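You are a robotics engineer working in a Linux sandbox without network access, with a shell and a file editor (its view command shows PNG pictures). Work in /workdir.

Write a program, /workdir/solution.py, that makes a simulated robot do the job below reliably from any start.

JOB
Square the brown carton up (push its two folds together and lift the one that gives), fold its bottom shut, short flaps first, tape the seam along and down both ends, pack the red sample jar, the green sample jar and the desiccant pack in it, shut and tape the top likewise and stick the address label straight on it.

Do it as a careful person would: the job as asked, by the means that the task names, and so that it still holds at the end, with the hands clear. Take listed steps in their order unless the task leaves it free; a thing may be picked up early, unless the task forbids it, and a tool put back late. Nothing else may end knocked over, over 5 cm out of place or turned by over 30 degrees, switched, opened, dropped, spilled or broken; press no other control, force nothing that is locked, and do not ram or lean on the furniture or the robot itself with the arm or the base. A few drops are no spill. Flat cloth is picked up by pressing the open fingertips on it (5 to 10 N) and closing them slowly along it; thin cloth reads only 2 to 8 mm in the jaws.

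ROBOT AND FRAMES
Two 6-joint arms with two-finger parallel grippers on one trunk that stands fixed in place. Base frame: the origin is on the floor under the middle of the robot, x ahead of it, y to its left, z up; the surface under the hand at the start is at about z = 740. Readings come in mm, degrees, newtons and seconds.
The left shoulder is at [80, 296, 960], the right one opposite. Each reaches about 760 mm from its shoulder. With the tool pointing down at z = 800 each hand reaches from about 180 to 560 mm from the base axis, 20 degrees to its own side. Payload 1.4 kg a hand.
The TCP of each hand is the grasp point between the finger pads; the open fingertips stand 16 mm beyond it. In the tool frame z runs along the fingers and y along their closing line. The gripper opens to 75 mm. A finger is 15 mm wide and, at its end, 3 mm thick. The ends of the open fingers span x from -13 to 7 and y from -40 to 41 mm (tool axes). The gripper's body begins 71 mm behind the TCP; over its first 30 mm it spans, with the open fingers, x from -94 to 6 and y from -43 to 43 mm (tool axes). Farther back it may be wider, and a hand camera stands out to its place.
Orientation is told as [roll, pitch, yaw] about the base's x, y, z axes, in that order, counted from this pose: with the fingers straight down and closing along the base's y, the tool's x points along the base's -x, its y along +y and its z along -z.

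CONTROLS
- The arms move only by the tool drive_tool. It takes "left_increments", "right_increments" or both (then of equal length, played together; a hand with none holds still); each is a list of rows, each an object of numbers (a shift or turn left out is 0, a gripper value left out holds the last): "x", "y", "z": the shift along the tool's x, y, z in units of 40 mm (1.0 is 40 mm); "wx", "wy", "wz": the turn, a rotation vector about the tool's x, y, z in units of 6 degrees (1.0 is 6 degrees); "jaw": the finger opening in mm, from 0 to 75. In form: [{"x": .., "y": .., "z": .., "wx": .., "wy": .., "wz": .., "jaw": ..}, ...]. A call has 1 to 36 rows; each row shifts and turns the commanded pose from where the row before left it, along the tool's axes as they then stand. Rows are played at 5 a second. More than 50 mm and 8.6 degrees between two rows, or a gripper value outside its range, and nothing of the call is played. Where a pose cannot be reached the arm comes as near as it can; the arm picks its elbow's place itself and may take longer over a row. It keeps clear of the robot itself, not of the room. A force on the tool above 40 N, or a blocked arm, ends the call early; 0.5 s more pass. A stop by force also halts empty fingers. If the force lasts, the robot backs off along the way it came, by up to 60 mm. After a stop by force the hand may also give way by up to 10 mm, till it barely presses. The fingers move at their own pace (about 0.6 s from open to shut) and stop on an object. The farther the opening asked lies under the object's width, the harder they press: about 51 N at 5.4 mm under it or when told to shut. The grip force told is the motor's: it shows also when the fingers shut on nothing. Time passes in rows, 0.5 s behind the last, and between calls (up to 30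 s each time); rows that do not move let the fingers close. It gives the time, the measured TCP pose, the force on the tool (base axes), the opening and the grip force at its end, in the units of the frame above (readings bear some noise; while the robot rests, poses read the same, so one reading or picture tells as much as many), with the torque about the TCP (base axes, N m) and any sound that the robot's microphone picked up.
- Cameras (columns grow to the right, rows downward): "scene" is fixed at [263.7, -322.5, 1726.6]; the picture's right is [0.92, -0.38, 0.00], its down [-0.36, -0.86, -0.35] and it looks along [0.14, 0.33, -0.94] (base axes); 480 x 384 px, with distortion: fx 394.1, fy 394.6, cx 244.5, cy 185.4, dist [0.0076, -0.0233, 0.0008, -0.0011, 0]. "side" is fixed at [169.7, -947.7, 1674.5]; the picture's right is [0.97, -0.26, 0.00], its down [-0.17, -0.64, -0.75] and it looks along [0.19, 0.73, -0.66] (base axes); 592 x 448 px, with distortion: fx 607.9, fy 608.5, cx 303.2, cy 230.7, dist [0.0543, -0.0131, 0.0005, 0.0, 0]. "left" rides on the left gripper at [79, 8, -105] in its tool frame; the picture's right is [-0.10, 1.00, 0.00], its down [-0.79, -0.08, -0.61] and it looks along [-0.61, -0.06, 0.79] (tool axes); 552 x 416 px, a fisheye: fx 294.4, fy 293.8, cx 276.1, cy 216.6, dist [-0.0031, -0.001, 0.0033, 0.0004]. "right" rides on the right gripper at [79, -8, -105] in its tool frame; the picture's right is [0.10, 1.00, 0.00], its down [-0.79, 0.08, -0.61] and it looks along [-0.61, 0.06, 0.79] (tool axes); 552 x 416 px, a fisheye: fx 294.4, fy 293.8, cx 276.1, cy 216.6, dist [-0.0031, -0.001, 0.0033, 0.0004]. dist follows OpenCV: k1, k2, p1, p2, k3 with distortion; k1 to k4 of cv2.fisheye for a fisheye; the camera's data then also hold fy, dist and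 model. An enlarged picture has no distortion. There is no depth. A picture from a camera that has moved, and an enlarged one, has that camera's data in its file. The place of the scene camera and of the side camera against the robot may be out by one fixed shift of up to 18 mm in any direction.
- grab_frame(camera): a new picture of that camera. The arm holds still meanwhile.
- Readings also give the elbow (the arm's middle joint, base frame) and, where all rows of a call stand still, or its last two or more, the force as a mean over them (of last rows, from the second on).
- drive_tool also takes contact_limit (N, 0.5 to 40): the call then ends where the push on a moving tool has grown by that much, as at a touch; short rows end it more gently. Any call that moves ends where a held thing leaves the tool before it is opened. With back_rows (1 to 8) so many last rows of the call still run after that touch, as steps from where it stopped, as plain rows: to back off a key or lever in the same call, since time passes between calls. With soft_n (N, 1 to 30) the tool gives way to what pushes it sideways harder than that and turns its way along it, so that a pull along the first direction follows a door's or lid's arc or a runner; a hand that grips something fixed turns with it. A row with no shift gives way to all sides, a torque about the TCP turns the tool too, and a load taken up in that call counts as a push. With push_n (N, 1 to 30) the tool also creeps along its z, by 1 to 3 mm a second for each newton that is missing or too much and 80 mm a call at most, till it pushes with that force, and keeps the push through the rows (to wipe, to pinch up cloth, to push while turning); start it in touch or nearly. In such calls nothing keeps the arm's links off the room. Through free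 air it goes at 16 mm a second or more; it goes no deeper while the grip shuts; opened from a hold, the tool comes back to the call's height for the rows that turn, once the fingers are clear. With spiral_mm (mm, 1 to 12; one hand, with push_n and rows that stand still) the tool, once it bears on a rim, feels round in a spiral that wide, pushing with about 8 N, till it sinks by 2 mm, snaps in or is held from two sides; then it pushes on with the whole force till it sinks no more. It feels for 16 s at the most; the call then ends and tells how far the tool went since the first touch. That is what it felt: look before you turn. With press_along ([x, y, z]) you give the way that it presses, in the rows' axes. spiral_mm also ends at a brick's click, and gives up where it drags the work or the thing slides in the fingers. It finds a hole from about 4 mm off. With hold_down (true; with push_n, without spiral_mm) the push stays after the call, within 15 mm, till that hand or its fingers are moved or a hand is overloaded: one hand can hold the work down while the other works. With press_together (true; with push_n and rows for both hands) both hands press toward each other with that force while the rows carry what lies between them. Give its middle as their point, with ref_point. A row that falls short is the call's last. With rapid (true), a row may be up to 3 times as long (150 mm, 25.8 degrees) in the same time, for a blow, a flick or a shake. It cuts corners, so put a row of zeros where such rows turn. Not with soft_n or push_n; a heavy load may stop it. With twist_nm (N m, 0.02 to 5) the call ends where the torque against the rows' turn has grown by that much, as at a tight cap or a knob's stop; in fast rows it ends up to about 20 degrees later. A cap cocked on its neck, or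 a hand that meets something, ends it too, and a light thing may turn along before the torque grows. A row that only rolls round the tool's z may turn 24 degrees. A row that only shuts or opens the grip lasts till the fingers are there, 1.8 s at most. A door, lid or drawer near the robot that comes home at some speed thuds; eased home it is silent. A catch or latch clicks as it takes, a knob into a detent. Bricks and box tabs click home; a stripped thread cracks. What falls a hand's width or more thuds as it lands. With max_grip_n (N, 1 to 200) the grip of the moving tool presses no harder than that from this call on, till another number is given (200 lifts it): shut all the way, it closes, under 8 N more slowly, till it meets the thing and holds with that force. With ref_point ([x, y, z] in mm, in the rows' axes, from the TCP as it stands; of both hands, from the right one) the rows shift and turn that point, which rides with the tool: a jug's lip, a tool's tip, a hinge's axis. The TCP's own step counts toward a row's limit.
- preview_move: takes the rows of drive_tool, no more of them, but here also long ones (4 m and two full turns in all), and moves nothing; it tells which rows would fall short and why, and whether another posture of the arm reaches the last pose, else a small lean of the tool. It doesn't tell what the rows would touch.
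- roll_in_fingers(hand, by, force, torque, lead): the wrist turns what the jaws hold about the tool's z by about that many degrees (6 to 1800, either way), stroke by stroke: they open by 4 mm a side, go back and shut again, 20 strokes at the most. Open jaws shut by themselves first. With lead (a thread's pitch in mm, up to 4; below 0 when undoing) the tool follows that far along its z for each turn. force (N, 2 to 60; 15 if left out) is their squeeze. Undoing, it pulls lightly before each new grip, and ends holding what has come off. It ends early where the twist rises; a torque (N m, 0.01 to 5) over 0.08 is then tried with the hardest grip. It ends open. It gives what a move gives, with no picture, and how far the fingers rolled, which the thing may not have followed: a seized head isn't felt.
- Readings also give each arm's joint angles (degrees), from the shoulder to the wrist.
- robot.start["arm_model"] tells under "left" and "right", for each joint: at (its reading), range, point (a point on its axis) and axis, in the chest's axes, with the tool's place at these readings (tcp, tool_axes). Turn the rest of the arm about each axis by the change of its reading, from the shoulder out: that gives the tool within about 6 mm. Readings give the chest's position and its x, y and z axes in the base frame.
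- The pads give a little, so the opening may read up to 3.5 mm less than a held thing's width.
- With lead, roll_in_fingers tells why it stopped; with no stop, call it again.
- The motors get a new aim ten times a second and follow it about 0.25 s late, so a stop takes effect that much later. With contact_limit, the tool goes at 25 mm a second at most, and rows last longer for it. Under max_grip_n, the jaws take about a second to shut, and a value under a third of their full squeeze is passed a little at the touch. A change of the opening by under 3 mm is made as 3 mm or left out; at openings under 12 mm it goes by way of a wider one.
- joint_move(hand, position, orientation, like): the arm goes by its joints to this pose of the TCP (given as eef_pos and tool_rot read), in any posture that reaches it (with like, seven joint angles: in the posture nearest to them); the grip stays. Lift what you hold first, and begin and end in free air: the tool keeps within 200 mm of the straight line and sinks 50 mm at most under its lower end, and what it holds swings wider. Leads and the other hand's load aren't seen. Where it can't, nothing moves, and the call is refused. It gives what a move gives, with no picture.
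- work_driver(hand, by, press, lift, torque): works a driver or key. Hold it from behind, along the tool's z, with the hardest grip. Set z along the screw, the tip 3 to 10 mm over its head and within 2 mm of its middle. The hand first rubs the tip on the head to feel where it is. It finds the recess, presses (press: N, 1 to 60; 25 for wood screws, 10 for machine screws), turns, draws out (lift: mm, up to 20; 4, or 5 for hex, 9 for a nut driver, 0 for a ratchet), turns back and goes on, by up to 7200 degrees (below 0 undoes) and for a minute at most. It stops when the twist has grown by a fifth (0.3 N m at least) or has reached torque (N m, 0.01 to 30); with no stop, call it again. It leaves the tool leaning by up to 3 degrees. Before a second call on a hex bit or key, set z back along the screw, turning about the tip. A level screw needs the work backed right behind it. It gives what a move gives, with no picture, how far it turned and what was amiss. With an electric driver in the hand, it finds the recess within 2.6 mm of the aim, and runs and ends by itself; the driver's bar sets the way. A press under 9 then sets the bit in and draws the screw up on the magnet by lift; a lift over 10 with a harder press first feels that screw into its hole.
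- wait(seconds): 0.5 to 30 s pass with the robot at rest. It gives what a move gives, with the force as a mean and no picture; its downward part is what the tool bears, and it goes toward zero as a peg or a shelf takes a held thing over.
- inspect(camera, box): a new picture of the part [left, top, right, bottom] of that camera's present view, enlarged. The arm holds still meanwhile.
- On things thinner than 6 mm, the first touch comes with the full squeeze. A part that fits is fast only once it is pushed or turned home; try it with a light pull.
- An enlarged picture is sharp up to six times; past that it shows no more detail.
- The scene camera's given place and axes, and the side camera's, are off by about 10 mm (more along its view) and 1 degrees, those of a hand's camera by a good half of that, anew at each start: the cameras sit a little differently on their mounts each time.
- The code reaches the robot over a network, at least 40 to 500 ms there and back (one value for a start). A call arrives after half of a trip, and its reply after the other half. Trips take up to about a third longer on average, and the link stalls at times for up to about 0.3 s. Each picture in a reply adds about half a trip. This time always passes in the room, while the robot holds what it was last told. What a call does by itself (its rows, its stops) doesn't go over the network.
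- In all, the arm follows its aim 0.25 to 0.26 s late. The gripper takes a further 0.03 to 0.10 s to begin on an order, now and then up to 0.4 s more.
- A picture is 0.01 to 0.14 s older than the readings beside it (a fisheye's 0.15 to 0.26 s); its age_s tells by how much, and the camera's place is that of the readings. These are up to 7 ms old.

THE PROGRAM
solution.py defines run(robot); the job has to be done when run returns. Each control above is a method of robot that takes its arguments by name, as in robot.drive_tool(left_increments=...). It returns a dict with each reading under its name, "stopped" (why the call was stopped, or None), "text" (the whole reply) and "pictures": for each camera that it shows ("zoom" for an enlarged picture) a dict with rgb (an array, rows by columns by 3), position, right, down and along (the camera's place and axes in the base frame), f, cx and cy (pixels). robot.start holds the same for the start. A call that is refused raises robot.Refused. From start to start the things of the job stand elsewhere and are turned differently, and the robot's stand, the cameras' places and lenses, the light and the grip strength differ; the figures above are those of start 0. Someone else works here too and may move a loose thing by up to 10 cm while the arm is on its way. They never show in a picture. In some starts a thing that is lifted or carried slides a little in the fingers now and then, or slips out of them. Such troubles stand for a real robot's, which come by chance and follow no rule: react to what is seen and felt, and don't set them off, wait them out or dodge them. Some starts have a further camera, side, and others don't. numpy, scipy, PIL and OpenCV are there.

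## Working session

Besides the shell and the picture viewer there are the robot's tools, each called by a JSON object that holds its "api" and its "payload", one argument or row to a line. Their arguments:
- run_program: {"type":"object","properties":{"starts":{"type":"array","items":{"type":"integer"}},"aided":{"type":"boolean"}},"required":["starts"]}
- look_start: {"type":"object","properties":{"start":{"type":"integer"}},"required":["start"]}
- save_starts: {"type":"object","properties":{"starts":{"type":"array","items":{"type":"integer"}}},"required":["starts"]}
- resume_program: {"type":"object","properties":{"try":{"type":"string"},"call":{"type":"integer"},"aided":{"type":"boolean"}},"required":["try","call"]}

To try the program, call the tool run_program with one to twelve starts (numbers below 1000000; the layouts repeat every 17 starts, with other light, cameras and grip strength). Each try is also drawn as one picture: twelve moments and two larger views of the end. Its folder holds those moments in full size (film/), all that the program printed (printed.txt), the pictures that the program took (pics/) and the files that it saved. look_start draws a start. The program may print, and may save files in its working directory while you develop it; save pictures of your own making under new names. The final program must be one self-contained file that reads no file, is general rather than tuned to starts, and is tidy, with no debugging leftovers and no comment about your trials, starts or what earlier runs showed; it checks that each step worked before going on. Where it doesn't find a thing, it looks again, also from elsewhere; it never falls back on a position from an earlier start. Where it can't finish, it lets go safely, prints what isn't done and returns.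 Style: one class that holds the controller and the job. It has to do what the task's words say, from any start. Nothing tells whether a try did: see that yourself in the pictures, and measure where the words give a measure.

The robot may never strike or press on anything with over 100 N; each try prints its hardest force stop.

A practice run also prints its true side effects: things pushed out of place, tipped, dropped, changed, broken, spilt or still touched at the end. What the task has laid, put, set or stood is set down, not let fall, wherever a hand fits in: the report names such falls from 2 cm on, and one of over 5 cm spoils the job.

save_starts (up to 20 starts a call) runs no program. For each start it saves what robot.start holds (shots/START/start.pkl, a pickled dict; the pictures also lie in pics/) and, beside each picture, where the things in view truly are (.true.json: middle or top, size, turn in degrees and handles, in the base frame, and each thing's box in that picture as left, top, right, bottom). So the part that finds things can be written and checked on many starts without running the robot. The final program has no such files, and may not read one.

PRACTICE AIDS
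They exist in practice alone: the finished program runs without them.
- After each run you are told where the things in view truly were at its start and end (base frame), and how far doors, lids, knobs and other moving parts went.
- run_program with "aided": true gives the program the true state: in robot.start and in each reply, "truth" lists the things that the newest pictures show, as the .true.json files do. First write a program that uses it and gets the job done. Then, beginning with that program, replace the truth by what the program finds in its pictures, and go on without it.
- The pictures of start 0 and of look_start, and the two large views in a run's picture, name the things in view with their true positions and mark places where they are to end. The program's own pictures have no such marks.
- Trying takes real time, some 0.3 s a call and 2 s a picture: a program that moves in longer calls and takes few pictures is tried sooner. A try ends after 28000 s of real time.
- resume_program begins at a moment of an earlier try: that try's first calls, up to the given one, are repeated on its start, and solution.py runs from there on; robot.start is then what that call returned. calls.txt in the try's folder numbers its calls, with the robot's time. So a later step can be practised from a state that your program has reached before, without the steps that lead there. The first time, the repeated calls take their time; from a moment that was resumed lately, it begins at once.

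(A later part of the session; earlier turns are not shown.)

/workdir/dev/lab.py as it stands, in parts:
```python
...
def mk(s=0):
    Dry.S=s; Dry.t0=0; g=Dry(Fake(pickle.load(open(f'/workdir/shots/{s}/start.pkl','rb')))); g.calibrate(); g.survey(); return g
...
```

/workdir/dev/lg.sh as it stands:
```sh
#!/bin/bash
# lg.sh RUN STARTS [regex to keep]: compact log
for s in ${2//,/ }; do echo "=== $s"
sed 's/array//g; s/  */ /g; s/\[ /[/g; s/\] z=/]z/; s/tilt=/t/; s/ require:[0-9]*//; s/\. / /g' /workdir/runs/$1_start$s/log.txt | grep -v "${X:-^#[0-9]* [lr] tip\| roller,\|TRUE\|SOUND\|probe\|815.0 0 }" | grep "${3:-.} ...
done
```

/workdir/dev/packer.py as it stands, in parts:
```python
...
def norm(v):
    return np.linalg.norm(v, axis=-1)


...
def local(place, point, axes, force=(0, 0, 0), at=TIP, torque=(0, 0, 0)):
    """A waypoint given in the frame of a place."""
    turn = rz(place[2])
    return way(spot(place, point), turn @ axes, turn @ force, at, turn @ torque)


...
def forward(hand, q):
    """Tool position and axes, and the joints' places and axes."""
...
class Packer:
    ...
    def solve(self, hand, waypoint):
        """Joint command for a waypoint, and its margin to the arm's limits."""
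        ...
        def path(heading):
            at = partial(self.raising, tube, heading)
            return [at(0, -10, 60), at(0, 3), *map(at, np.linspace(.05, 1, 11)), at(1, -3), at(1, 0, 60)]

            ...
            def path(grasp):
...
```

```bash
cd /workdir; W=190 bash dev/lg.sh 090 6,2 | cut -c1-190 | head -48
```

```text
=== 6
 >calibrate
gauge [-1 7.8 -179.5] >survey
#45 seen [542 -182 -156 3 3 1 3 1] | [542.1 -181.9 -245.5]z746 t0? >open_flat
#49 TROUBLE the gun has been moved open_flat:1198 make_room:1092 ready_gun:1437 shift_gun:1409 take_gun:1375 confirm:1575
#50 snap [542.1 -181.9 -245.5]z746 t0?
#58 seen [542 -182 -156 3 4 1 3 1] | [542.1 -181.9 -245.5]z746 t0? >open_flat
#62 TROUBLE the gun has been moved open_flat:1198 make_room:1092 ready_gun:1437 shift_gun:1409 take_gun:1375 confirm:1575
#63 snap [542.1 -181.9 -245.5]z746 t0?
#71 seen [542 -182 -156 3 4 2 3 1] | [542.1 -181.9 -245.5]z746 t0? >open_flat
#118 seen [450 -185 -158 3 4 2 2 1] | [634.1 -178.6 -247.5]z746 t0? >open_flat
#129 seen [454 -178 -112 1 11 0 -2 4] | [630.6 -185.6 -202.5]z746 t0? >open_flat
#140 seen [458 -167 -68 -1 11 -2 -3 4] | [626.2 -196.6 -157.5]z746 t0? >open_flat
#151 seen [459 -163 -21 -3 8 -4 -3 3] | [624.8 -201.1 -110.5]z746 t0? >open_flat
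#162 seen [454 -163 1 -2 9 -7 -1 2] | [629.8 -200.1 -88.5]z746 t0? >open_flat
#177 seen [458 -156 1 -2 9 -8 -1 2] | [625.8 -206.6 -88.5]z746 t0? >open_flat
#188 seen [448 -166 0 -2 8 -9 0 2] | [635.7 -197.6 -89.5]z746 t0? >open_flat
#194 STOP stopped in row 12 (left hand): the force on the tool passed its limit at 40 N (the readings are from after the stop); the commanded pose is now the me
#194 TROUBLE stopped in row 12 (left hand): the force on the tool passed its limit at 40 N (the readings are from after the stop); the commanded pose is open_flat:1202 open_tube:1153 move:39
#195 snap [635.8 -205.6 -90.5]z746 t0
#205 seen [448 -158 -1 -2 9 -10 -1 1] | [635.8 -205.6 -90.5]z746 t0? >open_flat
Not done: squaring the carton up, taping the bottom, packing the goods, taping the top, sticking the label on, putting the tape gun back
== end call 208 t=409.1
=== 2
 >calibrate
gauge [7.6 6 0.3] >survey
#45 seen [531 -282 17 1 0 0 0 0] |  >open_flat
#78 seen [451 -207 3 1 1 1 0 0] |  >open_flat
#94 seen [448 -180 3 38 4 0 0 3] | [447.1 -180.4 -86.7]z792 t0? >lock_tube
#114 seen [462 -132 -7 76 -1 55 -1 1] | lbf=26 rw=76 [461.4 -129.8 -96.7]z823 t1 >lock_tube
#134 seen [475 -118 -11 84 -1 55 -3 0] | lbf=45 rw=85 [474.3 -116.3 -101.7]z824 t1 >stand_up
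#134 TROUBLE no posture fits stand_up:1212 choose:544
#135 snap lbf=45 rw=85 [474.3 -116.3 -101.7]z824 t1
#143 seen [475 -118 -11 84 0 55 -3 1] | lbf=45 rw=85 [474.3 -116.3 -101.7]z824 t1 >stand_up
#143 TROUBLE no posture fits stand_up:1212 choose:544
#144 snap lbf=45 rw=85 [474.3 -116.3 -101.7]z824 t1
#150 seen [475 -118 -11 84 0 55 -3 1] | lbf=45 rw=85 [474.3 -116.3 -101.7]z824 t1 >stand_up
#150 TROUBLE no posture fits stand_up:1212 choose:544
#151 snap lbf=45 rw=85 [474.3 -116.3 -101.7]z824 t1
#157 seen [475 -118 -11 84 0 55 -3 1] | lbf=45 rw=85 [474.3 -116.3 -101.7]z824 t1 >stand_up
#157 TROUBLE no posture fits stand_up:1212 choose:544
#158 snap lbf=45 rw=85 [474.3 -116.3 -101.7]z824 t1
#164 seen [475 -118 -11 84 0 55 -3 1] | lbf=45 rw=85 [474.3 -116.3 -101.7]z824 t1 >stand_up
#164 TROUBLE no posture fits stand_up:1212 choose:544
#165 snap lbf=45 rw=85 [474.3 -116.3 -101.7]z824 t1
#171 seen [475 -118 -11 84 0 55 -3 1] | lbf=45 rw=85 [474.3 -116.3 -101.7]z824 t1 >stand_up
#171 TROUBLE no posture fits stand_up:1212 choose:544
#172 snap lbf=45 rw=85 [474.3 -116.3 -101.7]z824 t1
```

```bash
cd /workdir; for r in 089 090; do for d in runs/${r}_start*; do echo -n "${d#runs/}: "; grep -A3 'lock_tube$' $d/log.txt | grep -B0 "seen\|TROUBLE" | sed 's/  */ /g; s/.*| \(.*\)\] z=.*/\1/; s/.*TROUBLE \(.\{12\}\).*/T:\1/' | head -3 | tr '\n' ';' ; grep -B1 'lock_tube$' $d/log.txt | head -1 | sed 's/  */ /g; s/|.*//'; done; done
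cat > /tmp/st.py <<'E'
import sys; sys.path.insert(0,'/workdir/dev')
from lab import *
g=mk(0)
def eff(hand,wall,axes,at,point,W):
    w=local(wall,point,axes,(0,3,-W),at); qc=g.solve(hand,w)[0]; q0=g.solve(hand,(*w[:2],np.zeros(6)))[0]
    def P(q): p,A=forward(hand,q)[:2]; return p+A@at
    e=.5; I=np.eye(6)*e; r=np.radians(e)
    J=np.array([(P(q0+d)-P(q0-d))/2/r for d in I]).T
    f=lambda q:P(q)@vec(0,-3,W)
    H=np.array([[(f(q0+a+b)-f(q0+a-b)-f(q0-a+b)+f(q0-a-b))/4/r/r for a in I] for b in I])
    K=np.diag(STIFFNESS*1000/(1+FLEX))-H; C=J@np.linalg.inv(K)@J.T; S=np.linalg.inv(C)
    return f'{S[1,1]-S[0,1]**2/S[0,0]-W/160:5.2f}({norm(forward(hand,qc)[0]-forward(hand,q0)[0]):3.0f})'
for y in (-110,-200):
  wall=vec(430,y,0)
  for tilt in (22,30,36,42,50):
    print(y,tilt,[eff(RIGHT,wall,rx(tilt)@DOWN,vec(-3,37.5,16),(-20,-118+75*cs(tilt)[0],167),W) for W in (0,10,18,24)], 'left',[eff(LEFT,wall,rx(-tilt+10)@DOWN,TIP,(0,0,167),W) for W in (10,14,18)])
E
python3 /tmp/st.py
```

```text
089_start0: lbf=58 rw=87 [ 444.3 -138.2 -89.5;--;lbf=58 rw=86 [ 441.5 -167.7 -92.5;#85 seen [ 444 -196 0 30 1 1 3 4] 
089_start1: T:the tube doe;--;lbf=59 rw=87 [445.8 -97.2 -89.6;#96 seen [ 449 -179 1 39 5 2 1 3] 
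089_start2: lbf=44 rw=84 [ 453.9 -127.1 -91.7;--;fbf=-4 lbf=44 rw=83 [ 441.1 -160.2 -91.7;#94 seen [ 447 -179 4 37 3 0 0 3] 
089_start3: lbf=57 rw=87 [ 431.7 -200.1 -87.9;--;lbf=60 rw=87 [ 435.7 -199. -89.9;#97 seen [ 429 -253 1 37 3 5 2 4] 
089_start4: lbf=59 rw=87 [ 453.6 -121.7 -91.2;--;lbf=59 rw=86 [ 440.8 -210.2 -92.2;#85 seen [ 453 -177 -1 38 7 0 1 4] 
089_start5: lbf=59 rw=87 [ 453.9 -123.6 -89.7;--;lbf=59 rw=86 [ 446.8 -200.2 -91.7;#97 seen [ 455 -178 0 38 8 1 0 6] 
090_start10: T:the tube doe;--;T:the tube doe;#85 seen [ 428 -191 -1 38 6 1 2 6] 
090_start12: 090_start13: lbf=35 rw=82 [ 470.4 -155.8 -99. ;--;fbf=-6 lbf=35 rw=78 [ 438.8 -227.8 -92. ;#128 seen [ 454 -206 0 32 5 2 1 4] 
090_start2: lbf=26 rw=76 [ 461.4 -129.8 -96.7;--;lbf=45 rw=85 [ 474.3 -116.3 -101.7;#94 seen [ 448 -180 3 38 4 0 0 3] 
090_start6: 090_start7: lbf=45 rw=86 [ 438.1 -183.5 -94.2;--;fbf=-4 lbf=45 rw=83 [ 438.2 -226.5 -92.2;#91 seen [ 427 -232 0 38 6 1 0 6] 
090_start8: lbf=45 rw=85 [ 467.8 -122.9 -98.5;--;fbf=-4 lbf=45 rw=83 [ 440.2 -178.2 -91.5;#95 seen [ 452 -167 -2 37 6 2 3 3] 
090_start9: lbf=43 rw=85 [ 461.3 -135.8 -95. ;--;fbf=-4 lbf=43 rw=82 [ 437.8 -226.2 -92. ;#95 seen [ 449 -189 0 31 2 0 1 3] 
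-110 22 [' 0.29( 14)', ' 0.21( 28)', ' 0.14( 54)', ' 0.09( 74)'] left [' 0.08( 56)', ' 0.04( 73)', ' 0.00( 89)']
-110 30 [' 0.34( 13)', ' 0.26( 31)', ' 0.20( 60)', ' 0.15( 82)'] left [' 0.11( 64)', ' 0.07( 84)', ' 0.03(103)']
-110 36 [' 0.38( 12)', ' 0.31( 34)', ' 0.25( 65)', ' 0.20( 88)'] left [' 0.13( 70)', ' 0.10( 93)', ' 0.06(114)']
-110 42 [' 0.42( 11)', ' 0.35( 37)', ' 0.29( 70)', ' 0.24( 94)'] left [' 0.17( 77)', ' 0.13(101)', ' 0.10(125)']
-110 50 [' 0.47( 10)', ' 0.40( 40)', ' 0.34( 77)', ' 0.30(103)'] left [' 0.22( 82)', ' 0.19(109)', ' 0.16(135)']
-200 22 [' 0.27( 14)', ' 0.19( 25)', ' 0.12( 50)', ' 0.06( 68)'] left [' 0.07( 60)', ' 0.04( 78)', '-0.00( 96)']
-200 30 [' 0.31( 13)', ' 0.23( 29)', ' 0.16( 57)', ' 0.11( 78)'] left [' 0.11( 70)', ' 0.07( 91)', ' 0.03(112)']
-200 36 [' 0.35( 13)', ' 0.27( 32)', ' 0.20( 64)', ' 0.15( 86)'] left [' 0.13( 77)', ' 0.10(101)', ' 0.07(125)']
-200 42 [' 0.38( 12)', ' 0.31( 36)', ' 0.25( 70)', ' 0.20( 95)'] left [' 0.17( 84)', ' 0.13(110)', ' 0.10(137)']
-200 50 [' 0.43( 11)', ' 0.36( 41)', ' 0.30( 78)', ' 0.26(106)'] left [' 0.21( 92)', ' 0.18(122)', ' 0.14(152)']
```

```bash
cd /workdir; wc -l src/*.py; ls; ls dev
```

```text
  277 src/a_head.py
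  288 src/b_arm.py
  440 src/c_see.py
  216 src/d_erect.py
  329 src/e_close.py
  123 src/f_fill.py
   78 src/g_label.py
   89 src/h_job.py
    5 src/z_tail.py
 1845 total
dev
pics
runs
shots
solution.py
src
start0
__pycache__
build.sh
col.py
dry.py
dryall.sh
ed.py
fake.py
full.py
go.sh
guns.pkl
hz.py
job.py
kin.py
lab.py
layouts.pkl
lg.sh
look.py
mont.py
ov.py
packer.py
pairs.pkl
plan.py
remeasure.py
rig.py
see.py
show.sh
src_088
stub.sh
vis.py
```

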